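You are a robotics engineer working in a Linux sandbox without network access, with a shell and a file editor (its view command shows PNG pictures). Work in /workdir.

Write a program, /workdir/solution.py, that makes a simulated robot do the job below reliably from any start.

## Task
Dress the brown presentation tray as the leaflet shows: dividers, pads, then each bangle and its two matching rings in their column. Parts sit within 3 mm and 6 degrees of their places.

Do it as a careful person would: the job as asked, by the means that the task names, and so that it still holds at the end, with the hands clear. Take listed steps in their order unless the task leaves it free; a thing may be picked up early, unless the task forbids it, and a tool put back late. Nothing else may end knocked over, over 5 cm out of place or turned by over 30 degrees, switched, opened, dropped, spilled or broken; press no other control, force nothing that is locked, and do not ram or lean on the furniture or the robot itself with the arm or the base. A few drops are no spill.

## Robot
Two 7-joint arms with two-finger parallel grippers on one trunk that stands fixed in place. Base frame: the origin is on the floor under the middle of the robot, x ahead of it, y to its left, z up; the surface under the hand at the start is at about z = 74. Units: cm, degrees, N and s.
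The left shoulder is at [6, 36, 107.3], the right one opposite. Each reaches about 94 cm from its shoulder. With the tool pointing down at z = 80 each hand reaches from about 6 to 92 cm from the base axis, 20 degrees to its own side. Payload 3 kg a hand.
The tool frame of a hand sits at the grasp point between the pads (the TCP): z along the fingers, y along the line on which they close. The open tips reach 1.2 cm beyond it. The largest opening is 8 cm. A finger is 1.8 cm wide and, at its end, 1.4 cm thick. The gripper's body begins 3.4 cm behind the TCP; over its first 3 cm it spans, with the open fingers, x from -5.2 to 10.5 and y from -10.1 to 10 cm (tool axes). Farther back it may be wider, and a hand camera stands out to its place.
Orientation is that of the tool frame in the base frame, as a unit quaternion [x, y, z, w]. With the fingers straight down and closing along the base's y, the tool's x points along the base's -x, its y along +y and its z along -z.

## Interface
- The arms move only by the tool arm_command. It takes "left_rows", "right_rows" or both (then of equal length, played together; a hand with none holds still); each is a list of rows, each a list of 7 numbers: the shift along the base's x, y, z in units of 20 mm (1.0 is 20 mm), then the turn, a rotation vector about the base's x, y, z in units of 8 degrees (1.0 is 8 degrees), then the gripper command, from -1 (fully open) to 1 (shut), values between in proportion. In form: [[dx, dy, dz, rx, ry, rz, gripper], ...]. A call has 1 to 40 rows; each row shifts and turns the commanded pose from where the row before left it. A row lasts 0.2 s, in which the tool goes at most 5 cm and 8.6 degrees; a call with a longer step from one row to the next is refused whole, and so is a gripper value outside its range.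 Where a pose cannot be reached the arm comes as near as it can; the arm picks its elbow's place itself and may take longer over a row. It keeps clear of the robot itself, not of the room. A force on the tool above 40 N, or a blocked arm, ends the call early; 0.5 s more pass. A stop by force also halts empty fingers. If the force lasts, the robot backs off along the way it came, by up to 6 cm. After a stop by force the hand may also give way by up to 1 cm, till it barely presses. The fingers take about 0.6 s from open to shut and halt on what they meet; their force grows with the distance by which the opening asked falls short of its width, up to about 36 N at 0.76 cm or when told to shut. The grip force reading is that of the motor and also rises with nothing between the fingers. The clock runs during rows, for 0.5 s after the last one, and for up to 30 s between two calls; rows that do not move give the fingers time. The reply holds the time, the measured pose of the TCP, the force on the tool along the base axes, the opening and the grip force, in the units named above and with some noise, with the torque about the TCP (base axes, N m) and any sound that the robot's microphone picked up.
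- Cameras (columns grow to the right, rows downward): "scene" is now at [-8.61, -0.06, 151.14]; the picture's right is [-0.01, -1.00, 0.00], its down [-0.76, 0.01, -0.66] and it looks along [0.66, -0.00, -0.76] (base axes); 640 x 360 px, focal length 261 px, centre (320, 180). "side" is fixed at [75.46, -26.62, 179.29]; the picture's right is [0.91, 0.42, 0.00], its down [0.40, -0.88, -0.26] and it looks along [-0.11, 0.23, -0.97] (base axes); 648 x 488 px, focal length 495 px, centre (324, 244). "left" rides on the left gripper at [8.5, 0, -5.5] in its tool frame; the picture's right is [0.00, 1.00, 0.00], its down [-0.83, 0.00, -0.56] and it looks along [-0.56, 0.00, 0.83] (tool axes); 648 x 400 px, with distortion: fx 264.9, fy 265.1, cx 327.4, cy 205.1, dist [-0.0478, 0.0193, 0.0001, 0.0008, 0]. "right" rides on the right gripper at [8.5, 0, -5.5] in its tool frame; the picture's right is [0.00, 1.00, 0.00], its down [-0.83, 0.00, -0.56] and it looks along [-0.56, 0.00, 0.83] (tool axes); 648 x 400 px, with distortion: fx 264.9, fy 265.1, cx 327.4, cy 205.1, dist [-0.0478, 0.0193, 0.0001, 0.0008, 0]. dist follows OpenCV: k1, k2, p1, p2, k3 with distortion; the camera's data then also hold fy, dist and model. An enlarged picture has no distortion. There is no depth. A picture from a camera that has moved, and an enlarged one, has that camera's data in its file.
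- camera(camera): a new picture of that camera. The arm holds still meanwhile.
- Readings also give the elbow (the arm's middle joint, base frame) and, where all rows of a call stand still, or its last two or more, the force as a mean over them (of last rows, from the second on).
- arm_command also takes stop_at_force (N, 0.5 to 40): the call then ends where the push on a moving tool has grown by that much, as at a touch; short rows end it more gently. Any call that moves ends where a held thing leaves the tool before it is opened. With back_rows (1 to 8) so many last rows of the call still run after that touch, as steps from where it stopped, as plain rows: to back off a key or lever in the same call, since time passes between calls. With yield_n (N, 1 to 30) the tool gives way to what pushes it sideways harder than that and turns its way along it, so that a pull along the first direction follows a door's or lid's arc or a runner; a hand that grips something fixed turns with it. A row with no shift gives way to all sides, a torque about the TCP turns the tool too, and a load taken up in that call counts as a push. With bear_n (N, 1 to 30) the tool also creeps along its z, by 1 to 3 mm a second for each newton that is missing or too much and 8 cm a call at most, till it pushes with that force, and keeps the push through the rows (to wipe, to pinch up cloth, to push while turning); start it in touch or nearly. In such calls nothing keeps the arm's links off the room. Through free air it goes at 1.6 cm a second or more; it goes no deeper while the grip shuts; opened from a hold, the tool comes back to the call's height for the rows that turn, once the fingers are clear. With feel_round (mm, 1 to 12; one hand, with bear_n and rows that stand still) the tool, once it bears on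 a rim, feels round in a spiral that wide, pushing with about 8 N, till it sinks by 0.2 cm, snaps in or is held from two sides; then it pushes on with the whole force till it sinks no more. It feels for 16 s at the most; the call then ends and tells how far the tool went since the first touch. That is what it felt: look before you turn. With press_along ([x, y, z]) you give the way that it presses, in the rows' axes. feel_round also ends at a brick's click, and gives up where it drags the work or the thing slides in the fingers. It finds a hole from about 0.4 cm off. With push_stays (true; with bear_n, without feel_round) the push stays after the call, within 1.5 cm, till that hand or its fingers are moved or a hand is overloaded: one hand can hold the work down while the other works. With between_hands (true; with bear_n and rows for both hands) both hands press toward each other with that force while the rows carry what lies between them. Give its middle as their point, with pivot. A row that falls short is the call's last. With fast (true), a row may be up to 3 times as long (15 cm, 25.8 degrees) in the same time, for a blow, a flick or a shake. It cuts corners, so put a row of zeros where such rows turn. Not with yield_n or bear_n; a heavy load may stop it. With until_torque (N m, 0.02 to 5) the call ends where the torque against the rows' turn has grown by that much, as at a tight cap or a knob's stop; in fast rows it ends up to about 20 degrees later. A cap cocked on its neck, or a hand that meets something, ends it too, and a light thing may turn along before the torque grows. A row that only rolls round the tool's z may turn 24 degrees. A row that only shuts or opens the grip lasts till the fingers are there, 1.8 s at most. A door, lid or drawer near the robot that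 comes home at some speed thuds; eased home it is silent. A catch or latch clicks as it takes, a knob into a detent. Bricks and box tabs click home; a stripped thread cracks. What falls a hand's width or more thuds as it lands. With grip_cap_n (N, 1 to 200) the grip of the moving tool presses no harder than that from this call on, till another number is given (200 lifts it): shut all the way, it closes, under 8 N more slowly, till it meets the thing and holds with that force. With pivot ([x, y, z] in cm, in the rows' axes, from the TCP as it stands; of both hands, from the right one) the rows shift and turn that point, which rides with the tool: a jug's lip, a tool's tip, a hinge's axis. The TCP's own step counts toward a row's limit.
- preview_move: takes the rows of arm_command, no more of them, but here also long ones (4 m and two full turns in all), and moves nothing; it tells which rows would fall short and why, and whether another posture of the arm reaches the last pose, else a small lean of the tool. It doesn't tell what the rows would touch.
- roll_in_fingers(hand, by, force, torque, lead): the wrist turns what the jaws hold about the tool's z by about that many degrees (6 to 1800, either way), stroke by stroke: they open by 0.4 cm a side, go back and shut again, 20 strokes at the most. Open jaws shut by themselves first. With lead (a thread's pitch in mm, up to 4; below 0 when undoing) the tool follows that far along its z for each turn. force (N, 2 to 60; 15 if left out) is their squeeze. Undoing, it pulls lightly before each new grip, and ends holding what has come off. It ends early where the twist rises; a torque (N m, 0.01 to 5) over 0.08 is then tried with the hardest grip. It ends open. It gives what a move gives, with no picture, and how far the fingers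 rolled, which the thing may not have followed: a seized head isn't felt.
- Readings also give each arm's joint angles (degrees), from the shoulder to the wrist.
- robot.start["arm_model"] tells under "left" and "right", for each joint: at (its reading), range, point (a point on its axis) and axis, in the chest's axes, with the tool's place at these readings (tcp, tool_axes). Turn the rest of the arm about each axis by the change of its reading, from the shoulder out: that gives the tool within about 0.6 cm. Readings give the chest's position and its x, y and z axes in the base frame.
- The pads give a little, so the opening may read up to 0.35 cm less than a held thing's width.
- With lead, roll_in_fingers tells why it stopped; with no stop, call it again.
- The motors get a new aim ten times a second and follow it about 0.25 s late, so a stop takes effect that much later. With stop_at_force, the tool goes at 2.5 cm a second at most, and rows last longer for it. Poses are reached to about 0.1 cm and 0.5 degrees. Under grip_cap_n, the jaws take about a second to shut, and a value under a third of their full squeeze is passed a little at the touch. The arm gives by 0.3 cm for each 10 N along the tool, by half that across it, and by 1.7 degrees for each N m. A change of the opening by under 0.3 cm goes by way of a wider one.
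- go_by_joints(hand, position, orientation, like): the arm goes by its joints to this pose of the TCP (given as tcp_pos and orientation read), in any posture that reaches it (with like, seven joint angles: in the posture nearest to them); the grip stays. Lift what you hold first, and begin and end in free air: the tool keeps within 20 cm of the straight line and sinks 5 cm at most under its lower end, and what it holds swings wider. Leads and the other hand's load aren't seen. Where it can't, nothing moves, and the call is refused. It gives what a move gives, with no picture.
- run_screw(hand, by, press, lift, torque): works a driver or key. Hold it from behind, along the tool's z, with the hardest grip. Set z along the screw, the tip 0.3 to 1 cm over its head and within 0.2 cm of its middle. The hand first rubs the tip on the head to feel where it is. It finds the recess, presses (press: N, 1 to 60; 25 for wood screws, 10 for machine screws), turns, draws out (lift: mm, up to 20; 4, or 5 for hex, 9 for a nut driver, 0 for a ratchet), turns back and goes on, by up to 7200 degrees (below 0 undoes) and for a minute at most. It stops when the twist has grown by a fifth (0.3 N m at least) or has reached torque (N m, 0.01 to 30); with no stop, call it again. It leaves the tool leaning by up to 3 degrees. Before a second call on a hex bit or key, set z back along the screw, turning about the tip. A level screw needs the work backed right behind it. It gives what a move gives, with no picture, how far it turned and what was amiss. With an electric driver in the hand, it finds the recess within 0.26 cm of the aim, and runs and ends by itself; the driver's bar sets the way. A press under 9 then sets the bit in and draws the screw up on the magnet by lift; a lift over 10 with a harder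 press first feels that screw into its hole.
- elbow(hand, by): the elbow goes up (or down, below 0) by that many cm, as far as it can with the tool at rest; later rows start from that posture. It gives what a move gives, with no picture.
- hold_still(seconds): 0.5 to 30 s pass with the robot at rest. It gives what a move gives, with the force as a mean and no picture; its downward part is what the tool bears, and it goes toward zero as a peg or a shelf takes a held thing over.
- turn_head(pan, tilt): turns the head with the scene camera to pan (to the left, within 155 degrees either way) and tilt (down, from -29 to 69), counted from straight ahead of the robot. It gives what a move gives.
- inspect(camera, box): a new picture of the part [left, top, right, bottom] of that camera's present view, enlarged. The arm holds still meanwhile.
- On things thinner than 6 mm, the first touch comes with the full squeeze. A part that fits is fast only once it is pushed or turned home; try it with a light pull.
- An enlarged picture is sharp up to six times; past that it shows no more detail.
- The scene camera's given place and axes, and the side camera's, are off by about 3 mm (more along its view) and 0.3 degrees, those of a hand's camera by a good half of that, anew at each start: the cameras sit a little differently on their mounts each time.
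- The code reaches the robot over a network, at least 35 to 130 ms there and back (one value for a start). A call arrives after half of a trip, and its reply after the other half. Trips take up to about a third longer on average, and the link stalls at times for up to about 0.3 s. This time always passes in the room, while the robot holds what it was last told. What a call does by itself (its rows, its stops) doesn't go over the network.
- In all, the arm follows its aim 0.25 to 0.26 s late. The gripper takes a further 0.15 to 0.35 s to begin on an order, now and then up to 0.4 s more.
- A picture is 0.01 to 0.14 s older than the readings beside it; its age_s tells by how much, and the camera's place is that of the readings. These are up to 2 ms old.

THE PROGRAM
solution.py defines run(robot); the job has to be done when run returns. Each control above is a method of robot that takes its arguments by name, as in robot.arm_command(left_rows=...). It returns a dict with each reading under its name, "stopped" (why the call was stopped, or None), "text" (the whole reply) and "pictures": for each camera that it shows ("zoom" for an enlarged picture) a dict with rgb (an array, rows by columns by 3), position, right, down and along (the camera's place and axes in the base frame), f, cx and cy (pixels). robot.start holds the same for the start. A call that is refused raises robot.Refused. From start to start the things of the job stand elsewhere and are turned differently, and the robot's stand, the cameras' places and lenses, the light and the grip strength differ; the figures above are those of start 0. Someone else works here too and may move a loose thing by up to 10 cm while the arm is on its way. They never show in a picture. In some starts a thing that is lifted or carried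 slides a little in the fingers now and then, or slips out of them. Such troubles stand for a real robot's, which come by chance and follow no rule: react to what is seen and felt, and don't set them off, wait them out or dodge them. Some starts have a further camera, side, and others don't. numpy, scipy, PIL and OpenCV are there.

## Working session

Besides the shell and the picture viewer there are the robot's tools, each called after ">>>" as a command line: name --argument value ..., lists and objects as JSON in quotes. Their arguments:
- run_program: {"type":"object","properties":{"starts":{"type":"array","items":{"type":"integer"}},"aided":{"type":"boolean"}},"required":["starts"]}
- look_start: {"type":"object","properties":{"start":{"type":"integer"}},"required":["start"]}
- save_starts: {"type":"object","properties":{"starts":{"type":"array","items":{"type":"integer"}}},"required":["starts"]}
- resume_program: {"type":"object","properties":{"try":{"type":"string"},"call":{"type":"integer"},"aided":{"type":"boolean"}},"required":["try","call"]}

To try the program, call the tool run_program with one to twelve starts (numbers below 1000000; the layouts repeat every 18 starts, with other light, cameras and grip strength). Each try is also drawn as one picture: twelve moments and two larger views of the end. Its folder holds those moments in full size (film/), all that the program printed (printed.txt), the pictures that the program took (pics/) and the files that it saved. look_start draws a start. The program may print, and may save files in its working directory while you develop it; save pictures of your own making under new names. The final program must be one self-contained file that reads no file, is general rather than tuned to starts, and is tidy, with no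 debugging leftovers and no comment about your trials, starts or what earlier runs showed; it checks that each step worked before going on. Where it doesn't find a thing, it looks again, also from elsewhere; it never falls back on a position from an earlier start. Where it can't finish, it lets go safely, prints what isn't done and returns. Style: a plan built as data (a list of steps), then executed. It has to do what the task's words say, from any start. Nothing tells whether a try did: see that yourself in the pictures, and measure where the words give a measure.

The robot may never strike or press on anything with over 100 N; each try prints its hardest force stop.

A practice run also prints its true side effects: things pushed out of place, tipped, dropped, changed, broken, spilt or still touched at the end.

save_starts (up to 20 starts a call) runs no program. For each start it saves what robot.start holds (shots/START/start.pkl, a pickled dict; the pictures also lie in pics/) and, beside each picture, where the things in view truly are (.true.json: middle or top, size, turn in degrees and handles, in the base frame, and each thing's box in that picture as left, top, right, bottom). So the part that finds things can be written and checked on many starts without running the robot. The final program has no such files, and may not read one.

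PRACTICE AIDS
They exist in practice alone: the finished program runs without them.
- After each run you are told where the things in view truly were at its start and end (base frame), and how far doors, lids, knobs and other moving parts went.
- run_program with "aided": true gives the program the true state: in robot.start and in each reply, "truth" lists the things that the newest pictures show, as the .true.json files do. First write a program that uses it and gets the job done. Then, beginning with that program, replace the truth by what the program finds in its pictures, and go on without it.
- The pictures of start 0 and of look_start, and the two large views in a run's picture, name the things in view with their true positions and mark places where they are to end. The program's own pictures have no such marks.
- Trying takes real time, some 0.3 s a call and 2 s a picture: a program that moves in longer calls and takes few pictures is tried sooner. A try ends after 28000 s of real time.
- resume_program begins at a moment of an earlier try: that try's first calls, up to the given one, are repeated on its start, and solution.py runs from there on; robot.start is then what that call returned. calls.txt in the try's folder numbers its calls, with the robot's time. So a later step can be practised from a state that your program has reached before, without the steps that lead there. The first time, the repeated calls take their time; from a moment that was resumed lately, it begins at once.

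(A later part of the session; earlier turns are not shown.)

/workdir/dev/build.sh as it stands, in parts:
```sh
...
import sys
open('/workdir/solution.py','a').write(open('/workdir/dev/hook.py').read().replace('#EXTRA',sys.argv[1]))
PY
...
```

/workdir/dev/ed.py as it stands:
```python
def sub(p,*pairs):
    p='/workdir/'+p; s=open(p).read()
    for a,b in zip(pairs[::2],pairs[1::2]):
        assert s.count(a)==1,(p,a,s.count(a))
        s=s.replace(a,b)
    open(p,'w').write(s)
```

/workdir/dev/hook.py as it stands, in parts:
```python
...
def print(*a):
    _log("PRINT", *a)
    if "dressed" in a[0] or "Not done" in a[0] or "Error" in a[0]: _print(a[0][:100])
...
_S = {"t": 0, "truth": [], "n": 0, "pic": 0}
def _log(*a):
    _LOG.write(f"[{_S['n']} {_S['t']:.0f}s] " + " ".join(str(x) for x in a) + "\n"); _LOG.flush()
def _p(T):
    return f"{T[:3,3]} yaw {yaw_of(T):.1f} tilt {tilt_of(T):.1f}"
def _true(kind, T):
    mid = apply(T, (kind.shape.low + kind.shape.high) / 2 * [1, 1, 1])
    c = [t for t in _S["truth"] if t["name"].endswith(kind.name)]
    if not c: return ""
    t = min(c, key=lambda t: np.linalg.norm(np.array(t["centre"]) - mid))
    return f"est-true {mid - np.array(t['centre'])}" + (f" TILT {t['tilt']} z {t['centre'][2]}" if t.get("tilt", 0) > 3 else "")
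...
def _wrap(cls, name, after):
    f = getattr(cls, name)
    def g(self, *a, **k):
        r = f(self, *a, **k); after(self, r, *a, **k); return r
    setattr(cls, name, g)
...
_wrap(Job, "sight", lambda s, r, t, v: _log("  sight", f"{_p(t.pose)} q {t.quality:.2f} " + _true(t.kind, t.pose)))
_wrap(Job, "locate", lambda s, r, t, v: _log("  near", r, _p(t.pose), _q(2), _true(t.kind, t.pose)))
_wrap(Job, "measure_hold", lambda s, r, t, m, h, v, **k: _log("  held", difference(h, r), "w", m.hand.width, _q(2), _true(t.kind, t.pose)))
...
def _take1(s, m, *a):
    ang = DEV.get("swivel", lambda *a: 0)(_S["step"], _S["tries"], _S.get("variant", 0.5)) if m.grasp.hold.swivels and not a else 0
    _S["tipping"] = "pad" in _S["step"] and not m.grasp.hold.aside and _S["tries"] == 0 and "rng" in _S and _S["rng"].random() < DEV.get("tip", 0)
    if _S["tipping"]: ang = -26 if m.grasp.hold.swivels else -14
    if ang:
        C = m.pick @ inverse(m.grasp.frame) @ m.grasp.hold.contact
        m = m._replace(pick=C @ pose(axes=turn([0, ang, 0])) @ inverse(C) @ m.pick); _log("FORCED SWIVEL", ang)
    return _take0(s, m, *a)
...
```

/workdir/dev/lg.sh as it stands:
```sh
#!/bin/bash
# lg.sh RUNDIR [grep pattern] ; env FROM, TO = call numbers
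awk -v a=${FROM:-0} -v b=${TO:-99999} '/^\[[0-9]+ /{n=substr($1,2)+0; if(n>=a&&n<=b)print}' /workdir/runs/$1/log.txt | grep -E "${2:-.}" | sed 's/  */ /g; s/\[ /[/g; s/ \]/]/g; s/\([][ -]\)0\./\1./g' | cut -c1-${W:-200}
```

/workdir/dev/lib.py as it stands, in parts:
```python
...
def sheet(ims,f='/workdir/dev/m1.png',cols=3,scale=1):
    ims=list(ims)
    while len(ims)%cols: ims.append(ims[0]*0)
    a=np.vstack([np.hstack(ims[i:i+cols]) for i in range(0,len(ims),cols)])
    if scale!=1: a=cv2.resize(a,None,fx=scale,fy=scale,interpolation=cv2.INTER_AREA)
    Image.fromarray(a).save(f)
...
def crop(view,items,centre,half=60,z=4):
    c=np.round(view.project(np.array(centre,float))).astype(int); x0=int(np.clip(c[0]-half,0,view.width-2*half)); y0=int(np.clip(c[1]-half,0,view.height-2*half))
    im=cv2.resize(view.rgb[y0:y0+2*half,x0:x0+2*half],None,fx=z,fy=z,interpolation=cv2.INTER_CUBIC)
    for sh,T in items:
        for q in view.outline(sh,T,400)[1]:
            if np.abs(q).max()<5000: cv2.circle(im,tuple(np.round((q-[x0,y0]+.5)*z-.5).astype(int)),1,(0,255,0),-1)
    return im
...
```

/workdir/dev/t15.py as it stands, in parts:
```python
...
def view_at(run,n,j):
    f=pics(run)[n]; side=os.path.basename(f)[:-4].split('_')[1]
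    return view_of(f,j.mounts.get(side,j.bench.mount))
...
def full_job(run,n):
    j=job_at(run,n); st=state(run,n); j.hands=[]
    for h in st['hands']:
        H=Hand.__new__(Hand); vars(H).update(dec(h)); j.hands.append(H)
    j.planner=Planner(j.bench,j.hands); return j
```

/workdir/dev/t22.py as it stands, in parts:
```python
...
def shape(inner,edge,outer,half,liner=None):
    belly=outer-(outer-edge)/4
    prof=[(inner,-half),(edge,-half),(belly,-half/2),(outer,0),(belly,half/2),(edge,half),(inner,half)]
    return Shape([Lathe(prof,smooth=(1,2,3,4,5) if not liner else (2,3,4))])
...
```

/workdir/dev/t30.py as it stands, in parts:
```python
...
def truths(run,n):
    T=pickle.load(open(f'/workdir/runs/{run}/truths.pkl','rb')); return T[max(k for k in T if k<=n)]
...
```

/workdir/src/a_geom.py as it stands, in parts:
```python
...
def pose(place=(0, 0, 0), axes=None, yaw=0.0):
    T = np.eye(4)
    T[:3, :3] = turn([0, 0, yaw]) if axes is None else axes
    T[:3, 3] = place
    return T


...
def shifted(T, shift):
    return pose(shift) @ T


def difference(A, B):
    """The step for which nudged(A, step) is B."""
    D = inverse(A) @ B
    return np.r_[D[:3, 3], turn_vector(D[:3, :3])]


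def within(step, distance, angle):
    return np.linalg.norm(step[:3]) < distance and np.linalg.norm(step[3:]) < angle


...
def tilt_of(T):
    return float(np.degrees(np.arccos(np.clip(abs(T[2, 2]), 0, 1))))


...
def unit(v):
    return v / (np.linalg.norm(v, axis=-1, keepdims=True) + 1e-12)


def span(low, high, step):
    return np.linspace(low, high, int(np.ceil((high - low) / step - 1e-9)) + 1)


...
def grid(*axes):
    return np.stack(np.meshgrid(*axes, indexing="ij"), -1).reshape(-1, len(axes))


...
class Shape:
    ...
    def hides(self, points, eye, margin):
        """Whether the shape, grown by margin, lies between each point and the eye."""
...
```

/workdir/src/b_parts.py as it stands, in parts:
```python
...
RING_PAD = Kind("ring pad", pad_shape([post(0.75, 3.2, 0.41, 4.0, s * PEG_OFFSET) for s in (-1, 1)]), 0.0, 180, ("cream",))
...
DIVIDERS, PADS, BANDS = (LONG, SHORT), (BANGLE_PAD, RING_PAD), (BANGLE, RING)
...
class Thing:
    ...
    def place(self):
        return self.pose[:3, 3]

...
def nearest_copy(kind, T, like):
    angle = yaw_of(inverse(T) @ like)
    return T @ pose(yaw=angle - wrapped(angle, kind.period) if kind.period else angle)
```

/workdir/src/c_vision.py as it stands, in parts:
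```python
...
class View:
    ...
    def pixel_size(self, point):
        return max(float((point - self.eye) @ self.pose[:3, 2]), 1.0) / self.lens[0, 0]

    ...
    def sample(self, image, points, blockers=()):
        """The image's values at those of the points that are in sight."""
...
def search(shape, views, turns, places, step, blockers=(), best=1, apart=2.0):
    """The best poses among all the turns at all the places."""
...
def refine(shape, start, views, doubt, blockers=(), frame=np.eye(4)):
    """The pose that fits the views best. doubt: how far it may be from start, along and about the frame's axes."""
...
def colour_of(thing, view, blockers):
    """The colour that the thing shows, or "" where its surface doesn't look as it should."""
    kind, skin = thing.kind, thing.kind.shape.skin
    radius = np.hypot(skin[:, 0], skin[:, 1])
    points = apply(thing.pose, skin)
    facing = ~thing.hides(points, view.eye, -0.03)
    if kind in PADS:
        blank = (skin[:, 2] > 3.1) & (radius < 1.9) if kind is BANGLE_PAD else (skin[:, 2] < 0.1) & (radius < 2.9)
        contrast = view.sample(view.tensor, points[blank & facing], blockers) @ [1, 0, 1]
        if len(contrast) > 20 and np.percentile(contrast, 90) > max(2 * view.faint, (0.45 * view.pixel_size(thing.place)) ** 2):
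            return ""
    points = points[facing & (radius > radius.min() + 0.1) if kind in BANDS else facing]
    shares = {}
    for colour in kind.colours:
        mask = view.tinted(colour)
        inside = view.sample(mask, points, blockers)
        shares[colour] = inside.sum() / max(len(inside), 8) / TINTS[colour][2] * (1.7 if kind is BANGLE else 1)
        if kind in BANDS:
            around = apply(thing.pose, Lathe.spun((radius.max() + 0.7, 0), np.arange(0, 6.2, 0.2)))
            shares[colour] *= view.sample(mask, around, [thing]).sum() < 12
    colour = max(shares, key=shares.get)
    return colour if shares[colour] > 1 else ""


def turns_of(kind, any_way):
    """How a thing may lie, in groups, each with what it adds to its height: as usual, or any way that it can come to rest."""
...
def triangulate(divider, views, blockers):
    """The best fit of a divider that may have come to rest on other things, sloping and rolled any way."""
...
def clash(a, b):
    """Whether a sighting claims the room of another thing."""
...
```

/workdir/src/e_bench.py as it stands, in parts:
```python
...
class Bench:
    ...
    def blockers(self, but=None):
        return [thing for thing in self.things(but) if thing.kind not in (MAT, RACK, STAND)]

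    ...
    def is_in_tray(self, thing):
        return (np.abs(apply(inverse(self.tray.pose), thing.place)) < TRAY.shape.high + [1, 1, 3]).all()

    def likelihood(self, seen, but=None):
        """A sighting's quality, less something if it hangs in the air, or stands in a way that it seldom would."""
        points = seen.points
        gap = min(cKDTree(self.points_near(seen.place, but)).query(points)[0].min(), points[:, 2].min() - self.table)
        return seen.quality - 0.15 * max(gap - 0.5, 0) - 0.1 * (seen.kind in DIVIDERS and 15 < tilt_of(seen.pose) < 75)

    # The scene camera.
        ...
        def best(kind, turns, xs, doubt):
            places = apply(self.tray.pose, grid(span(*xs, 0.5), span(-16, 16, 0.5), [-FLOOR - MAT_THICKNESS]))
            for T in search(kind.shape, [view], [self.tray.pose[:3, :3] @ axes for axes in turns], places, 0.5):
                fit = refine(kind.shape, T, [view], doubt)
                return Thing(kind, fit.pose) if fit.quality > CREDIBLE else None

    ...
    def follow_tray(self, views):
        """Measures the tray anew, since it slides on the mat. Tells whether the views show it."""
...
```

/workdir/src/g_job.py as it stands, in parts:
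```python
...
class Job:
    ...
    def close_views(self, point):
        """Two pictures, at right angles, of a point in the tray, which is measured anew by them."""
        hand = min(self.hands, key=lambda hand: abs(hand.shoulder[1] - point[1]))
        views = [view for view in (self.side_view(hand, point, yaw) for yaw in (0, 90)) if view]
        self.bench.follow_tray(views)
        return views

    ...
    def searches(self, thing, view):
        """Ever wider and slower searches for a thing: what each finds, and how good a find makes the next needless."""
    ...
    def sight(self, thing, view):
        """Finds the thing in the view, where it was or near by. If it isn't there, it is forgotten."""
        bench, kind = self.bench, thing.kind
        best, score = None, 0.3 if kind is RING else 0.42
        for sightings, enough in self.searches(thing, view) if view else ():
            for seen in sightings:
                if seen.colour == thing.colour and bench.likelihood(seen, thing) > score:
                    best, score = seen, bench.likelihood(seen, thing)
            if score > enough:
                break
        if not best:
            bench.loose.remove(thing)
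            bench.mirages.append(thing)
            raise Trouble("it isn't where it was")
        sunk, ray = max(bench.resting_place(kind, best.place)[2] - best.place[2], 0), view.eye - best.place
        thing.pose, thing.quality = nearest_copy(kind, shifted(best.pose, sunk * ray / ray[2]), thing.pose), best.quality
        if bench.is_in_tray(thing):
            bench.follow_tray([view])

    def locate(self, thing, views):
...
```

View /workdir/dev/m1.png

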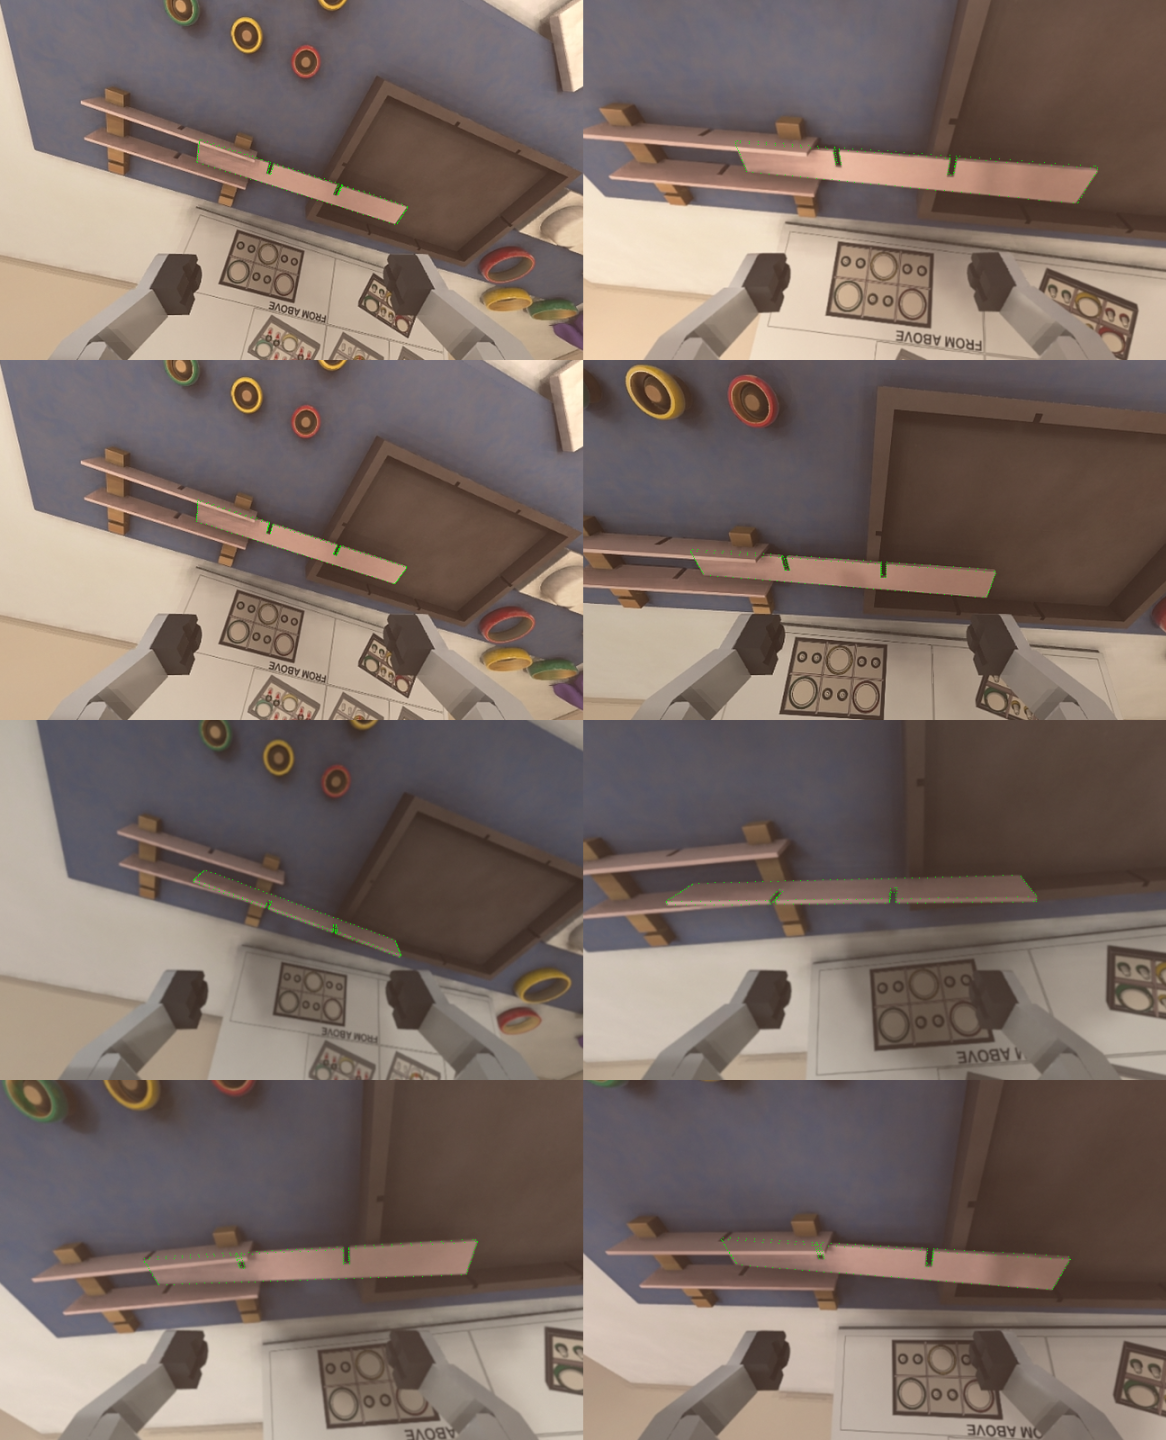

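```bash
cd /workdir/dev && python - <<'E'
from ed import sub
sub('src/g_job.py',
'''        thing.pose, thing.quality = nearest_copy(kind, shifted(best.pose, sunk * ray / ray[2]), thing.pose), best.quality
        if bench.is_in_tray(thing):
            bench.follow_tray([view])
''','''        found = nearest_copy(kind, shifted(best.pose, sunk * ray / ray[2]), thing.pose)
        stayed = thing.quality and within(difference(thing.pose, found), 1.2, 10)
        thing.pose, thing.quality = found, best.quality
        if bench.is_in_tray(thing):
            bench.follow_tray([view])
        if kind in DIVIDERS and not stayed:
            fit = triangulate(thing, [view, *self.close_views(thing.place)], bench.blockers(thing))
            thing.pose = nearest_copy(kind, fit.pose, found)
''',
'"""Two pictures, at right angles, of a point in the tray, which is measured anew by them."""','"""Two pictures of a point, at right angles. The tray is measured anew by them."""')
E
cat > t34.py <<'E'
from t30 import *
for a in sys.argv[1:]:
    run,n=a.split(':'); n=int(n); j=full_job(run,n); b=j.bench; v=view_at(run,n,j)
    th=min([t for t in b.loose if t.kind is RING_PAD],key=lambda t:t.quality); th.quality=0
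    t0=time.time(); out=[]
    for S,en in j.searches(th,v):
        out+=[(s.place.round(1).tolist(),round(np.degrees(np.arccos(s.pose[2,2]))),round(float(b.likelihood(s,th)),2)) for s in S]
    print(a,round(time.time()-t0),sorted(out,key=lambda o:-o[2])[:5],'TRUE',min([(t['centre'],t.get('tilt')) for t in truths(run,n) if t['name'].endswith('ring pad')],key=lambda t:np.linalg.norm(t[0]-th.place)))
E
(python t34.py 020_start120:247 020_start120:250 020_start120:254 019_start111:355 > /tmp/a.txt 2>&1 &  python t34.py 020_start122:372 020_start124:482 020_start125:320 020_start120:291 > /tmp/b.txt 2>&1; wait; cat /tmp/a.txt /tmp/b.txt)
```

```text
020_start120:247 31 [([51.2, 25.5, 74.9], 23, 0.59), ([50.9, 25.2, 73.8], 0, 0.58), ([50.9, 25.2, 73.8], 0, 0.58), ([51.0, 25.2, 73.7], 1, 0.58), ([50.9, 25.2, 73.8], 0, 0.57)] TRUE ([50.9, 25.3, 76.0], 0)
020_start120:250 24 [([50.8, 25.3, 73.7], 0, 0.73), ([50.8, 25.3, 73.7], 0, 0.73), ([50.8, 25.3, 73.7], 0, 0.73), ([50.8, 25.3, 73.7], 0, 0.72), ([50.8, 25.3, 73.7], 0, 0.72)] TRUE ([50.9, 25.3, 76.0], 0)
020_start120:254 33 [([50.9, 25.3, 73.9], 0, 0.6), ([50.9, 25.3, 73.9], 0, 0.59), ([50.9, 25.3, 73.9], 0, 0.59), ([50.6, 25.2, 75.4], 11, 0.49), ([49.9, 25.2, 75.2], 5, 0.44)] TRUE ([50.9, 25.3, 76.0], 0)
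019_start111:355 32 [([43.4, -2.6, 77.4], 113, 0.56), ([44.3, -2.2, 79.1], 145, 0.47)] TRUE ([45.2, -2.6, 76.9], 113)
Traceback (most recent call last):
  File "/workdir/dev/t34.py", line 3, in <module>
    run,n=a.split(':'); n=int(n); j=full_job(run,n); b=j.bench; v=view_at(run,n,j)
                                                                  ~~~~~~~^^^^^^^^^
  File "/workdir/dev/t15.py", line 17, in view_at
    f=pics(run)[n]; side=os.path.basename(f)[:-4].split('_')[1]
      ~~~~~~~~~^^^
KeyError: 372
```

```bash
cd /workdir/dev && python - <<'E'
from ed import sub
sub('src/e_bench.py',
'''        return seen.quality - 0.15 * max(gap - 0.5, 0) - 0.1 * (seen.kind in DIVIDERS and 15 < tilt_of(seen.pose) < 75)
''','''        leaning = 10 < tilt_of(seen.pose) < 75
        return seen.quality - 0.15 * max(gap - 0.5, 0) - leaning * (0.1 if seen.kind in DIVIDERS else 0.04)
''')
E
for s in 122 124 125; do W=110 ./lg.sh 020_start$s "sight" | grep -E "TILT (1[0-9][0-9])" | head -3; done
```

```text
[198 394s] sight [46.69 2.9 78.15] yaw 52.5 tilt 46.6 q .46 est-true [.18 -1.16 1.42] TILT 180 z 75.6
[373 921s] sight [50.53 -2.88 77.31] yaw -124.5 tilt 67.2 q .51 est-true [.2 .11 -.38] TILT 113 z 76.9
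[377 958s] sight [50.34 -2.87 77.5] yaw -126.3 tilt 70.7 q .58 est-true [-.05 .11 -.08] TILT 113 z 76.9
[248 485s] sight [37.97 3.22 78.26] yaw 82.9 tilt 62.9 q .50 est-true [4.23 -.28 1.92] TILT 180 z 75.6
[254 518s] sight [41.49 .84 76.14] yaw 49.7 tilt 48.9 q .47 est-true [7.44 -3. -.54] TILT 180 z 75.6
[294 635s] sight [34.37 3.67 78.02] yaw 82.8 tilt 36.2 q .52 est-true [.14 .16 1.1] TILT 180 z 75.6
[192 378s] sight [39.56 -2.12 78.19] yaw -111.5 tilt 45.0 q .47 est-true [.44 1.18 1.43] TILT 180 z 75.6
[201 414s] sight [45.14 -1. 77.94] yaw -117.2 tilt 49.0 q .57 est-true [.09 .35 1.27] TILT 180 z 75.6
[207 440s] sight [45.44 -.86 78.51] yaw -88.3 tilt 33.4 q .50 est-true [.08 .23 1.54] TILT 180 z 75.6
```

```bash
cd /workdir/dev && W=110 FROM=476 TO=500 ./lg.sh 020_start124 "sight|near|took|aside" ; W=110 FROM=317 TO=346 ./lg.sh 020_start125 "sight|near|took|aside|feel"; n1=$(FROM=476 ./lg.sh 020_start124 sight | head -1 | cut -c2-4); n2=$(FROM=317 ./lg.sh 020_start125 sight | head -1 | cut -c2-4); (python t34.py 020_start122:373 020_start124:$n1 > /tmp/a.txt 2>&1 &  python t34.py 020_start125:$n2 020_start120:291 > /tmp/b.txt 2>&1; wait; cat /tmp/a.txt /tmp/b.txt)
```

```text
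[484 1170s] sight [39.86 -8.96 78.19] yaw -68.2 tilt 62.4 q .68 est-true [-.21 .04 .34] TILT 113 z 76.9
[487 1196s] sight [39.74 -9.03 78.49] yaw -68.1 tilt 58.4 q .52 est-true [-.27 . .52] TILT 113 z 76.9
[489 1198s] near True [40.03 -8.93 77.58] yaw -67.7 tilt 67.0 [.59, .63] est-true [-.11 .05 -.11] TILT 113 z 7
[492 1204s] took w 7.0 err [.02 -.02 -.02] f [-.1 -.6 .9]
[495 1212s] aside [41.24 -9.62 73.83] yaw -90.3 tilt .0
[320 743s] sight [51.46 14.12 77.77] yaw 137.2 tilt 67.3 q .57 est-true [-.03 .14 .08] TILT 113 z 76.9
[323 777s] sight [51.51 14.02 77.54] yaw 137.1 tilt 67.1 q .84 est-true [.03 .05 -.15] TILT 113 z 76.9
[325 779s] near True [51.51 14.02 77.57] yaw 137.1 tilt 67.1 [.8, .79] est-true [.03 .05 -.13] TILT 113 z 76.9
[327 784s] feel False off [.02 -.02 -.02] f [-.5 -.1 -.3]
[328 785s] took w 6.99 err [.01 .03 -.01] f [-.8 .1 -.8]
[331 793s] feel True off [.01 -.07 1.52] f [. .8 .1]
[331 793s] aside [48.62 5.53 74.25] yaw -91.4 tilt .2
[339 809s] sight [48.69 5.69 73.93] yaw -91.1 tilt .3 q .52 est-true [-.11 .08 -.03]
[341 811s] near True [48.81 5.69 73.76] yaw -91.0 tilt .4 [.54, .57] est-true [. .08 -.2]
[343 816s] feel True off [.07 .04 .74] f [. .5 .1]
020_start122:373 32 [([36.2, 4.8, 75.3], 146, 0.39), ([49.0, -11.0, 77.2], 140, 0.39), ([49.4, -10.5, 77.2], 114, 0.36), ([47.7, -11.2, 79.0], 116, 0.24), ([36.5, 4.4, 75.8], 0, 0.23)] TRUE ([48.8, -1.9, 76.9], 113)
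020_start124:484 32 [([39.9, -9.0, 78.2], 118, 0.64), ([39.8, -9.0, 78.3], 118, 0.63), ([40.1, -8.9, 77.3], 113, 0.61), ([35.2, 3.8, 75.7], 0, 0.53), ([35.2, 3.8, 75.7], 0, 0.52)] TRUE ([38.4, -9.7, 76.9], 113)
020_start125:320 34 [([51.5, 14.1, 77.8], 113, 0.53), ([51.3, 14.2, 78.0], 113, 0.52)] TRUE ([50.2, 12.6, 76.9], 113)
020_start120:291 35 [([56.1, -2.2, 74.7], 13, 0.6), ([56.1, -2.2, 74.7], 13, 0.6), ([56.1, -2.2, 74.6], 13, 0.6), ([56.1, -2.2, 74.6], 13, 0.6), ([56.1, -2.2, 74.7], 13, 0.6)] TRUE ([55.6, -2.0, 76.8], 12)
```

```bash
cd /workdir/dev && cat > t35.py <<'E'
from t30 import *
ims=[]
for run,n,P,yaw,roll in (('020_start122',373,[50.34,-2.87,77.6],-126.3,[113,0,0]),('020_start122',377,[50.34,-2.87,77.6],-126.3,[113,0,0]),('020_start120',247,[50.71,25.36,75.62],-11.3,None),('020_start120',250,[50.77,25.29,74.85],-13.6,[180,0,0])):
    j=full_job(run,n); b=j.bench; v=view_at(run,n,j); bl=[t for t in b.blockers() if not (t.kind is RING_PAD and np.linalg.norm(t.place-P)<14)]
    best=None
    for turns,lift in turns_of(RING_PAD,True)[2:]:
        for T in search(RING_PAD.shape,[v],turns,np.array(P)+grid(span(-1,1,.4),span(-1,1,.4),span(-1,2,.5)),.45,bl,2,1):
            f=refine(RING_PAD.shape,T,[v],(.6,.6,.8,8,8,4),bl); t=Thing(RING_PAD,f.pose,quality=f.quality)
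            skin=RING_PAD.shape.skin; r=np.hypot(skin[:,0],skin[:,1]); pts=t.points; m=(skin[:,2]<.1)&(r<2.9)&~t.hides(pts,v.eye,-.03)
            c=v.sample(v.tensor,pts[m],bl)@[1,0,1]
            print(n,f.pose[:3,3],round(np.degrees(np.arccos(f.pose[2,2]))),round(f.quality,2),len(c),np.sqrt(np.percentile(c,[50,90,97]))*100 if len(c) else '',round(100*max(2*v.faint,(.45*v.pixel_size(t.place))**2)**.5,2),repr(colour_of(t,v,bl)),[o.kind.name for o in bl if clash(t,o)])
            if not best or f.quality>best.quality: best=t
    ims.append(crop(v,[(RING_PAD.shape,best.pose)],best.place,80,2))
sheet(ims,cols=4)
E
python t35.py
```

```text
373 [50.69 -2.74 77.1 ] 113 0.52 293 [1.42 4.93 7.69] 4.56 '' []
373 [50.56 -2.85 77.27] 113 0.52 293 [1.44 6.04 8.1 ] 4.52 '' []
373 [50.63 -2.58 76.47] 145 0.29 293 [ 2.2   7.79 18.06] 4.65 '' []
373 [50.17 -2.64 75.76] 137 0.34 293 [ 2.49  8.5  18.98] 4.71 '' []
377 [50.34 -2.87 77.5 ] 109 0.58 0  2.75 'cream' []
377 [50.34 -2.87 77.5 ] 109 0.58 0  2.75 'cream' []
377 [50.94 -1.32 78.88] 122 0.35 0  2.56 'cream' []
377 [50.54 -3.43 78.91] 133 0.41 0  2.69 'cream' []
247 [49.78 24.8  76.08] 109 0.58 293 [2.52 6.19 7.21] 4.09 '' []
247 [50.29 25.22 74.92] 120 0.6 293 [2.37 5.97 7.48] 4.29 '' []
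247 [50.81 25.26 75.68] 152 0.7 293 [2.68 6.36 7.99] 4.23 '' []
247 [50.74 25.34 75.6 ] 142 0.71 293 [2.64 6.08 7.63] 4.23 '' []
250 [50.15 24.85 74.08] 117 0.23 293 [ 1.8   8.4  11.79] 3.57 '' []
250 [49.81 25.17 74.47] 111 0.19 293 [ 1.39  7.92 12.11] 3.52 '' []
250 [50.89 25.5  73.86] 153 0.6 293 [ 1.82  8.4  11.35] 3.56 '' []
250 [50.69 25.33 75.04] 154 0.56 293 [ 1.82  7.94 11.54] 3.38 '' []
```

View /workdir/dev/m1.png

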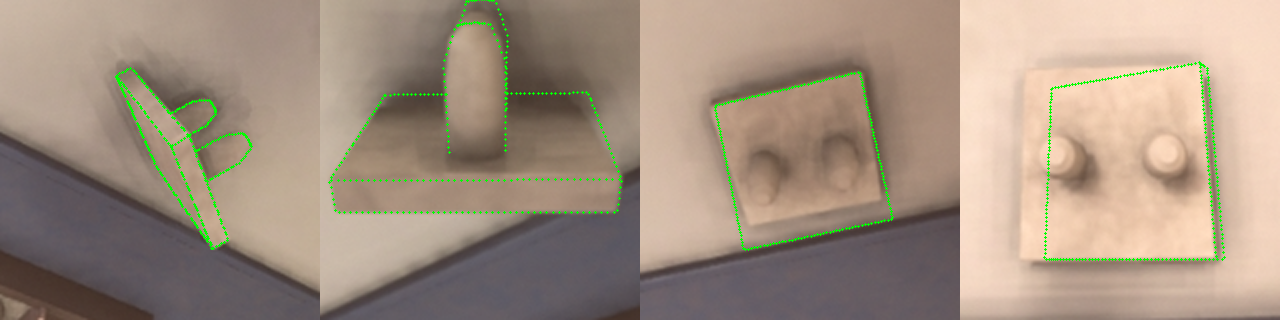

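```bash
cd /workdir/dev && python - <<'E'
from ed import sub
sub('src/c_vision.py','''    if kind in PADS:
        blank =''','''    if kind in PADS and abs(unit(view.eye - thing.place) @ thing.pose[:3, 2]) > 0.4:
        blank =''')
sub('dev/hook.py','''"pad" in _S["step"] and not''','''"ring pad" in _S["step"] and not''',
'''_wrap(Job, "locate",''','''_tri = triangulate
def triangulate(t, v, b):
    f = _tri(t, v, b); _log("  tri", len(v), _p(t.pose), "->", _p(f.pose), f"q {f.quality:.2f}", _true(t.kind, f.pose)); return f
_wrap(Job, "locate",''')
E
cd /workdir && dev/build.sh dev 'DEV["drop"]=lambda n,t,v: 1.0*("divider" in n and t==0); DEV["rows"]=(4,13); DEV["stop"]=lambda n,v,t: n=="left bangle pad" or t>1200; DEV["troubles"]=9'
```

```text
2008 solution.py
```

>>> run_program --starts '[121,123,126,127,128,129,130,131]' --aided true

```text
start 121: the program ran to its end; ended at 366 s after 175 calls; force stops 0; side effects: none; picture: runs/021_start121/film.png
truly, at the start (base frame, cm): long divider middle [76.9, -22.5, 76.5], turned -90.0 degrees; short divider middle [70.5, -22.5, 76.5], turned -90.0 degrees; short divider middle [73.7, -22.5, 76.5], turned -90.0 degrees; bangle pad middle [45.5, 23.1, 75.6], turned 32.0 degrees; red resin bangle middle [74.3, 24.5, 75.8], turned -90.0 degrees; ring pad middle [55.2, 34.5, 77.0], turned 67.0 degrees; yellow resin ring middle [60.5, -18.5, 76.4], turned -90.0 degrees; yellow resin ring middle [55.5, -13.5, 76.4], turned -90.0 degrees; bangle pad middle [65.0, 23.7, 76.6], turned -90.0 degrees; green resin bangle middle [80.9, 43.0, 75.5], turned -115.0 degrees; ring pad middle [65.0, 33.1, 77.0], turned -90.0 degrees; red resin ring middle [55.5, -23.5, 76.4], turned -90.0 degrees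; red resin ring middle [60.5, -13.5, 76.4], turned -90.0 degrees; bangle pad middle [68.4, 41.9, 76.6], turned 180.0 degrees; yellow resin bangle middle [81.6, 33.1, 75.4], turned 100.0 degrees; ring pad middle [49.0, 8.3, 76.7], turned 58.0 degrees
truly, at the end (base frame, cm): long divider middle [67.7, 4.9, 76.7], turned -91.0 degrees; short divider middle [67.8, 8.7, 76.7], turned 179.0 degrees; short divider middle [67.6, 1.2, 76.7], turned 179.0 degrees; bangle pad middle [45.5, 23.1, 75.6], turned 32.0 degrees; red resin bangle middle [74.3, 24.5, 75.8], turned -90.0 degrees; ring pad middle [55.2, 34.5, 77.0], turned 67.0 degrees; yellow resin ring middle [60.4, -18.5, 76.4], turned -90.0 degrees; yellow resin ring middle [55.4, -13.5, 76.4], turned -90.0 degrees; bangle pad middle [65.0, 23.7, 76.6], turned -90.0 degrees; green resin bangle middle [80.9, 43.0, 75.5], turned -115.0 degrees; ring pad middle [65.0, 33.1, 77.0], turned -90.0 degrees; red resin ring middle [55.4, -23.5, 76.4], turned -90.0 degrees; red resin ring middle [60.4, -13.5, 76.4], turned -90.0 degrees; bangle pad middle [68.4, 41.9, 76.6], turned 180.0 degrees; yellow resin bangle middle [81.6, 33.1, 75.4], turned 100.0 degrees; ring pad middle [49.0, 8.3, 76.7], turned 59.0 degrees

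start 123: the program ran to its end; ended at 1091 s after 326 calls; force stops 0; side effects: none; picture: runs/021_start123/film.png
truly, at the start (base frame, cm): long divider middle [76.9, -22.5, 76.5], turned -90.0 degrees; short divider middle [70.5, -22.5, 76.5], turned -90.0 degrees; short divider middle [73.7, -22.5, 76.5], turned -90.0 degrees; bangle pad middle [63.4, 37.6, 76.6], turned -78.0 degrees; red resin bangle middle [84.9, 34.3, 74.8], turned -180.0 degrees; ring pad middle [50.1, 43.0, 76.8], turned 117.0 degrees; yellow resin ring middle [60.5, -18.5, 76.4], turned -90.0 degrees; yellow resin ring middle [55.5, -13.5, 76.4], turned -90.0 degrees; bangle pad middle [65.0, 23.7, 76.6], turned -90.0 degrees; green resin bangle middle [76.8, 44.7, 75.8], turned -2.0 degrees; ring pad middle [48.3, 12.6, 76.6], turned -19.0 degrees; red resin ring middle [55.5, -23.5, 76.4], turned -90.0 degrees; red resin ring middle [60.5, -13.5, 76.4], turned -90.0 degrees; bangle pad middle [65.5, 46.8, 76.6], turned -90.0 degrees; yellow resin bangle middle [75.3, 27.5, 75.8], turned -150.0 degrees; ring pad middle [56.0, 23.7, 77.0], turned -90.0 degrees
truly, at the end (base frame, cm): long divider middle [67.9, 6.4, 75.6], turned -65.0 degrees; short divider middle [66.9, 8.6, 76.6], turned -158.0 degrees; short divider middle [66.1, 2.5, 77.0], turned -176.0 degrees; bangle pad middle [63.4, 37.6, 76.6], turned -78.0 degrees; red resin bangle middle [84.9, 34.3, 74.8], turned -180.0 degrees; ring pad middle [49.8, 43.0, 76.7], turned 116.0 degrees; yellow resin ring middle [60.5, -18.5, 76.4], turned -90.0 degrees; yellow resin ring middle [55.5, -13.5, 76.4], turned -90.0 degrees; bangle pad middle [65.0, 23.7, 76.6], turned -90.0 degrees; green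 resin bangle middle [76.8, 44.7, 75.8], turned -2.0 degrees; ring pad middle [48.2, 12.6, 76.6], turned -18.0 degrees; red resin ring middle [55.5, -23.5, 76.4], turned -90.0 degrees; red resin ring middle [60.5, -13.5, 76.4], turned -90.0 degrees; bangle pad middle [65.5, 46.8, 76.6], turned -90.0 degrees; yellow resin bangle middle [75.3, 27.5, 75.8], turned -150.0 degrees; ring pad middle [56.0, 23.7, 77.0], turned -90.0 degrees

start 126: the program ran to its end; ended at 655 s after 239 calls; force stops 0; side effects: none; picture: runs/021_start126/film.png
truly, at the start (base frame, cm): long divider middle [76.9, -27.5, 76.5], turned -90.0 degrees; short divider middle [70.5, -27.5, 76.5], turned -90.0 degrees; short divider middle [73.7, -27.5, 76.5], turned -90.0 degrees; bangle pad middle [46.3, 19.7, 75.6], turned -151.0 degrees; red resin bangle middle [51.2, 6.0, 75.7], turned 93.0 degrees; ring pad middle [54.1, 39.3, 77.0], turned -95.0 degrees; yellow resin ring middle [60.5, -23.5, 76.4], turned -90.0 degrees; yellow resin ring middle [55.5, -18.5, 76.4], turned -90.0 degrees; bangle pad middle [65.0, 18.7, 76.6], turned -90.0 degrees; green resin bangle middle [84.0, 27.2, 74.8], turned -154.0 degrees; ring pad middle [74.3, 38.7, 77.0], turned 79.0 degrees; red resin ring middle [55.5, -28.5, 76.4], turned -90.0 degrees; red resin ring middle [60.5, -18.5, 76.4], turned -90.0 degrees; bangle pad middle [65.0, 37.5, 76.6], turned -90.0 degrees; yellow resin bangle middle [74.0, 17.9, 75.8], turned 69.0 degrees; ring pad middle [56.0, 18.7, 77.0], turned -90.0 degrees
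truly, at the end (base frame, cm): long divider middle [67.7, -0.2, 76.7], turned -90.0 degrees; short divider middle [67.8, -3.9, 76.7], turned -180.0 degrees; short divider middle [67.7, 3.5, 76.7], turned -180.0 degrees; bangle pad middle [46.3, 19.7, 75.6], turned -151.0 degrees; red resin bangle middle [51.2, 6.0, 75.7], turned 93.0 degrees; ring pad middle [54.1, 39.3, 77.0], turned -95.0 degrees; yellow resin ring middle [60.7, -23.5, 76.4], turned -90.0 degrees; yellow resin ring middle [55.6, -18.5, 76.4], turned -90.0 degrees; bangle pad middle [65.1, 18.7, 76.6], turned -90.0 degrees; green resin bangle middle [84.0, 27.2, 74.8], turned -154.0 degrees; ring pad middle [74.3, 38.7, 77.0], turned 79.0 degrees; red resin ring middle [55.7, -28.5, 76.4], turned -90.0 degrees; red resin ring middle [60.6, -18.5, 76.4], turned -90.0 degrees; bangle pad middle [65.0, 37.5, 76.6], turned -90.0 degrees; yellow resin bangle middle [74.1, 17.9, 75.8], turned 69.0 degrees; ring pad middle [56.1, 18.7, 77.0], turned -90.0 degrees

start 127: the program ran to its end; ended at 716 s after 289 calls; force stops 1, the hardest at 40 N; side effects: none; picture: runs/021_start127/film.png
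truly, at the start (base frame, cm): long divider middle [86.9, -22.5, 76.5], turned -90.0 degrees; short divider middle [80.5, -22.5, 76.5], turned -90.0 degrees; short divider middle [83.7, -22.5, 76.5], turned -90.0 degrees; bangle pad middle [55.9, 21.4, 75.6], turned -121.0 degrees; red resin bangle middle [86.4, 26.3, 75.8], turned -57.0 degrees; ring pad middle [55.8, 35.3, 76.0], turned 104.0 degrees; yellow resin ring middle [70.5, -18.5, 76.4], turned -90.0 degrees; yellow resin ring middle [65.5, -13.5, 76.4], turned -90.0 degrees; bangle pad middle [62.9, 8.3, 76.6], turned 45.0 degrees; green resin bangle middle [84.3, 42.5, 75.8], turned -90.0 degrees; ring pad middle [75.0, 33.1, 77.0], turned -90.0 degrees; red resin ring middle [65.5, -23.5, 76.4], turned -90.0 degrees; red resin ring middle [70.5, -13.5, 76.4], turned -90.0 degrees; bangle pad middle [75.0, 42.5, 76.6], turned -90.0 degrees; yellow resin bangle middle [92.6, 39.5, 75.3], turned 91.0 degrees; ring pad middle [66.0, 23.7, 77.0], turned -90.0 degrees
truly, at the end (base frame, cm): long divider middle [77.9, 5.1, 76.7], turned -90.0 degrees; short divider middle [78.0, 8.9, 76.7], turned 0.0 degrees; short divider middle [77.9, 1.3, 76.7], turned 180.0 degrees; bangle pad middle [55.9, 21.4, 75.6], turned -121.0 degrees; red resin bangle middle [86.5, 26.3, 75.8], turned -57.0 degrees; ring pad middle [55.8, 35.3, 76.0], turned 104.0 degrees; yellow resin ring middle [70.8, -18.5, 76.4], turned -90.0 degrees; yellow resin ring middle [65.7, -13.5, 76.4], turned -90.0 degrees; bangle pad middle [63.1, 8.3, 76.6], turned 45.0 degrees; green resin bangle middle [84.3, 42.5, 75.8], turned -90.0 degrees; ring pad middle [75.1, 33.1, 77.0], turned -90.0 degrees; red resin ring middle [65.8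, -23.5, 76.4], turned -90.0 degrees; red resin ring middle [70.7, -13.5, 76.4], turned -90.0 degrees; bangle pad middle [75.0, 42.5, 76.6], turned -90.0 degrees; yellow resin bangle middle [92.6, 39.5, 75.3], turned 91.0 degrees; ring pad middle [66.1, 23.7, 77.0], turned -90.0 degrees

start 128: the program ran to its end; ended at 1244 s after 336 calls; force stops 0; side effects: none; picture: runs/021_start128/film.png
truly, at the start (base frame, cm): long divider middle [71.9, -22.5, 76.5], turned -90.0 degrees; short divider middle [65.5, -22.5, 76.5], turned -90.0 degrees; short divider middle [68.7, -22.5, 76.5], turned -90.0 degrees; bangle pad middle [41.1, 41.1, 75.6], turned -165.0 degrees; red resin bangle middle [63.9, 22.2, 75.8], turned -2.0 degrees; ring pad middle [56.5, 44.4, 77.0], turned -169.0 degrees; yellow resin ring middle [55.5, -18.5, 76.4], turned -90.0 degrees; yellow resin ring middle [50.5, -13.5, 76.4], turned -90.0 degrees; bangle pad middle [79.4, 37.0, 75.6], turned 108.0 degrees; green resin bangle middle [67.1, 44.6, 75.8], turned 38.0 degrees; ring pad middle [60.0, 33.1, 77.0], turned -90.0 degrees; red resin ring middle [50.5, -23.5, 76.4], turned -90.0 degrees; red resin ring middle [55.5, -13.5, 76.4], turned -90.0 degrees; bangle pad middle [42.2, 26.1, 75.6], turned 176.0 degrees; yellow resin bangle middle [69.3, 33.5, 75.8], turned -90.0 degrees; ring pad middle [42.4, 10.1, 76.5], turned -108.0 degrees
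truly, at the end (base frame, cm): long divider middle [39.1, -2.4, 75.8], turned -106.0 degrees; short divider middle [58.4, 10.6, 76.7], turned -13.0 degrees; short divider middle [68.7, -22.5, 76.5], turned -90.0 degrees; bangle pad middle [41.1, 41.1, 75.6], turned -165.0 degrees; red resin bangle middle [63.9, 22.2, 75.8], turned -2.0 degrees; ring pad middle [56.5, 44.4, 77.0], turned -169.0 degrees; yellow resin ring middle [55.5, -18.5, 76.4], turned -90.0 degrees; yellow resin ring middle [50.5, -13.5, 76.4], turned -90.0 degrees; bangle pad middle [79.4, 37.0, 75.6], turned 108.0 degrees; green resin bangle middle [67.1, 44.6, 75.8], turned 38.0 degrees; ring pad middle [60.0, 33.1, 77.0], turned -90.0 degrees; red resin ring middle [50.5, -23.5, 76.4], turned -90.0 degrees; red resin ring middle [55.5, -13.5, 76.4], turned -90.0 degrees; bangle pad middle [42.2, 26.1, 75.6], turned 176.0 degrees; yellow resin bangle middle [69.3, 33.5, 75.8], turned -90.0 degrees; ring pad middle [42.4, 11.4, 76.0], turned -90.0 degrees

start 129: the program ran to its end; ended at 371 s after 177 calls; force stops 0; side effects: none; picture: runs/021_start129/film.png
truly, at the start (base frame, cm): long divider middle [76.9, -27.5, 76.5], turned -90.0 degrees; short divider middle [70.5, -27.5, 76.5], turned -90.0 degrees; short divider middle [73.7, -27.5, 76.5], turned -90.0 degrees; bangle pad middle [53.6, 37.2, 76.6], turned -170.0 degrees; red resin bangle middle [52.7, 14.8, 75.8], turned 28.0 degrees; ring pad middle [46.5, 26.0, 76.0], turned 156.0 degrees; yellow resin ring middle [60.5, -23.5, 76.4], turned -90.0 degrees; yellow resin ring middle [55.5, -18.5, 76.4], turned -90.0 degrees; bangle pad middle [65.0, 18.7, 76.6], turned -90.0 degrees; green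 resin bangle middle [76.6, 20.5, 75.8], turned -123.0 degrees; ring pad middle [65.0, 28.1, 77.0], turned -90.0 degrees; red resin ring middle [55.5, -28.5, 76.4], turned -90.0 degrees; red resin ring middle [60.5, -18.5, 76.4], turned -90.0 degrees; bangle pad middle [65.0, 37.5, 76.6], turned -90.0 degrees; yellow resin bangle middle [84.4, 35.1, 74.8], turned -7.0 degrees; ring pad middle [47.3, -6.9, 76.5], turned -169.0 degrees
truly, at the end (base frame, cm): long divider middle [66.9, -0.1, 76.7], turned -90.0 degrees; short divider middle [67.0, 3.7, 76.7], turned 180.0 degrees; short divider middle [67.0, -3.8, 76.7], turned -180.0 degrees; bangle pad middle [53.6, 37.2, 76.6], turned -170.0 degrees; red resin bangle middle [52.7, 14.8, 75.8], turned 28.0 degrees; ring pad middle [46.5, 26.0, 76.0], turned 156.0 degrees; yellow resin ring middle [60.5, -23.5, 76.4], turned -90.0 degrees; yellow resin ring middle [55.5, -18.5, 76.4], turned -90.0 degrees; bangle pad middle [65.0, 18.7, 76.6], turned -90.0 degrees; green resin bangle middle [76.6, 20.5, 75.8], turned -123.0 degrees; ring pad middle [65.0, 28.1, 77.0], turned -90.0 degrees; red resin ring middle [55.5, -28.5, 76.4], turned -90.0 degrees; red resin ring middle [60.5, -18.5, 76.4], turned -90.0 degrees; bangle pad middle [65.0, 37.5, 76.6], turned -90.0 degrees; yellow resin bangle middle [84.4, 35.1, 74.8], turned -7.0 degrees; ring pad middle [47.3, -6.9, 76.5], turned -169.0 degrees

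start 130: the program ran to its end; ended at 765 s after 268 calls; force stops 0; side effects: none; picture: runs/021_start130/film.png
truly, at the start (base frame, cm): long divider middle [81.9, -32.5, 76.5], turned -90.0 degrees; short divider middle [75.5, -32.5, 76.5], turned -90.0 degrees; short divider middle [78.7, -32.5, 76.5], turned -90.0 degrees; bangle pad middle [57.7, 21.8, 76.6], turned 176.0 degrees; red resin bangle middle [78.9, 20.1, 75.8], turned 177.0 degrees; ring pad middle [58.1, 32.2, 77.0], turned -113.0 degrees; yellow resin ring middle [65.5, -28.5, 76.4], turned -90.0 degrees; yellow resin ring middle [60.5, -23.5, 76.4], turned -90.0 degrees; bangle pad middle [70.0, 13.7, 76.6], turned -90.0 degrees; green resin bangle middle [85.9, 34.8, 75.5], turned 121.0 degrees; ring pad middle [70.0, 23.1, 77.0], turned -90.0 degrees; red resin ring middle [60.5, -33.5, 76.4], turned -90.0 degrees; red resin ring middle [65.5, -23.5, 76.4], turned -90.0 degrees; bangle pad middle [70.0, 32.5, 76.6], turned -90.0 degrees; yellow resin bangle middle [88.9, 22.2, 74.8], turned -51.0 degrees; ring pad middle [54.0, 9.9, 76.6], turned 81.0 degrees
truly, at the end (base frame, cm): long divider middle [73.1, -5.2, 76.7], turned -92.0 degrees; short divider middle [73.3, -1.5, 76.7], turned 178.0 degrees; short divider middle [73.1, -9.0, 76.7], turned 179.0 degrees; bangle pad middle [57.7, 21.8, 76.6], turned 176.0 degrees; red resin bangle middle [78.9, 20.1, 75.8], turned 177.0 degrees; ring pad middle [58.1, 32.2, 77.0], turned -113.0 degrees; yellow resin ring middle [65.5, -28.5, 76.4], turned -90.0 degrees; yellow resin ring middle [60.5, -23.5, 76.4], turned -90.0 degrees; bangle pad middle [70.0, 13.7, 76.6], turned -90.0 degrees; green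 resin bangle middle [85.9, 34.8, 75.5], turned 121.0 degrees; ring pad middle [70.0, 23.1, 77.0], turned -90.0 degrees; red resin ring middle [60.5, -33.5, 76.4], turned -90.0 degrees; red resin ring middle [65.5, -23.5, 76.4], turned -90.0 degrees; bangle pad middle [70.0, 32.5, 76.6], turned -90.0 degrees; yellow resin bangle middle [88.9, 22.2, 74.8], turned -51.0 degrees; ring pad middle [53.9, 9.9, 76.6], turned 81.0 degrees

start 131: the program ran to its end; ended at 477 s after 205 calls; force stops 0; side effects: none; picture: runs/021_start131/film.png
truly, at the start (base frame, cm): long divider middle [71.9, -22.5, 76.5], turned -90.0 degrees; short divider middle [65.5, -22.5, 76.5], turned -90.0 degrees; short divider middle [68.7, -22.5, 76.5], turned -90.0 degrees; bangle pad middle [79.5, 35.6, 75.6], turned 114.0 degrees; red resin bangle middle [69.3, 24.5, 75.8], turned -90.0 degrees; ring pad middle [47.8, 12.9, 77.0], turned -54.0 degrees; yellow resin ring middle [55.5, -18.5, 76.4], turned -90.0 degrees; yellow resin ring middle [50.5, -13.5, 76.4], turned -90.0 degrees; bangle pad middle [54.4, 24.5, 76.6], turned 95.0 degrees; green resin bangle middle [48.9, 43.2, 75.8], turned -97.0 degrees; ring pad middle [60.0, 33.1, 77.0], turned -90.0 degrees; red resin ring middle [50.5, -23.5, 76.4], turned -90.0 degrees; red resin ring middle [55.5, -13.5, 76.4], turned -90.0 degrees; bangle pad middle [60.0, 42.5, 76.6], turned -90.0 degrees; yellow resin bangle middle [77.2, 45.7, 75.3], turned -92.0 degrees; ring pad middle [41.8, 30.2, 76.0], turned 163.0 degrees
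truly, at the end (base frame, cm): long divider middle [62.7, 5.0, 76.7], turned -90.0 degrees; short divider middle [62.6, 1.2, 76.7], turned 0.0 degrees; short divider middle [62.7, 8.7, 76.7], turned 180.0 degrees; bangle pad middle [79.5, 35.6, 75.6], turned 114.0 degrees; red resin bangle middle [69.3, 24.5, 75.8], turned -90.0 degrees; ring pad middle [47.8, 12.9, 77.0], turned -54.0 degrees; yellow resin ring middle [55.6, -18.5, 76.4], turned -90.0 degrees; yellow resin ring middle [50.6, -13.5, 76.4], turned -90.0 degrees; bangle pad middle [54.4, 24.5, 76.6], turned 95.0 degrees; green resin bangle middle [48.9, 43.2, 75.8], turned -97.0 degrees; ring pad middle [60.0, 33.1, 77.0], turned -90.0 degrees; red resin ring middle [50.6, -23.5, 76.4], turned -90.0 degrees; red resin ring middle [55.6, -13.5, 76.4], turned -90.0 degrees; bangle pad middle [60.0, 42.5, 76.6], turned -90.0 degrees; yellow resin bangle middle [77.2, 45.7, 75.3], turned -92.0 degrees; ring pad middle [41.8, 30.2, 76.0], turned 163.0 degrees
```

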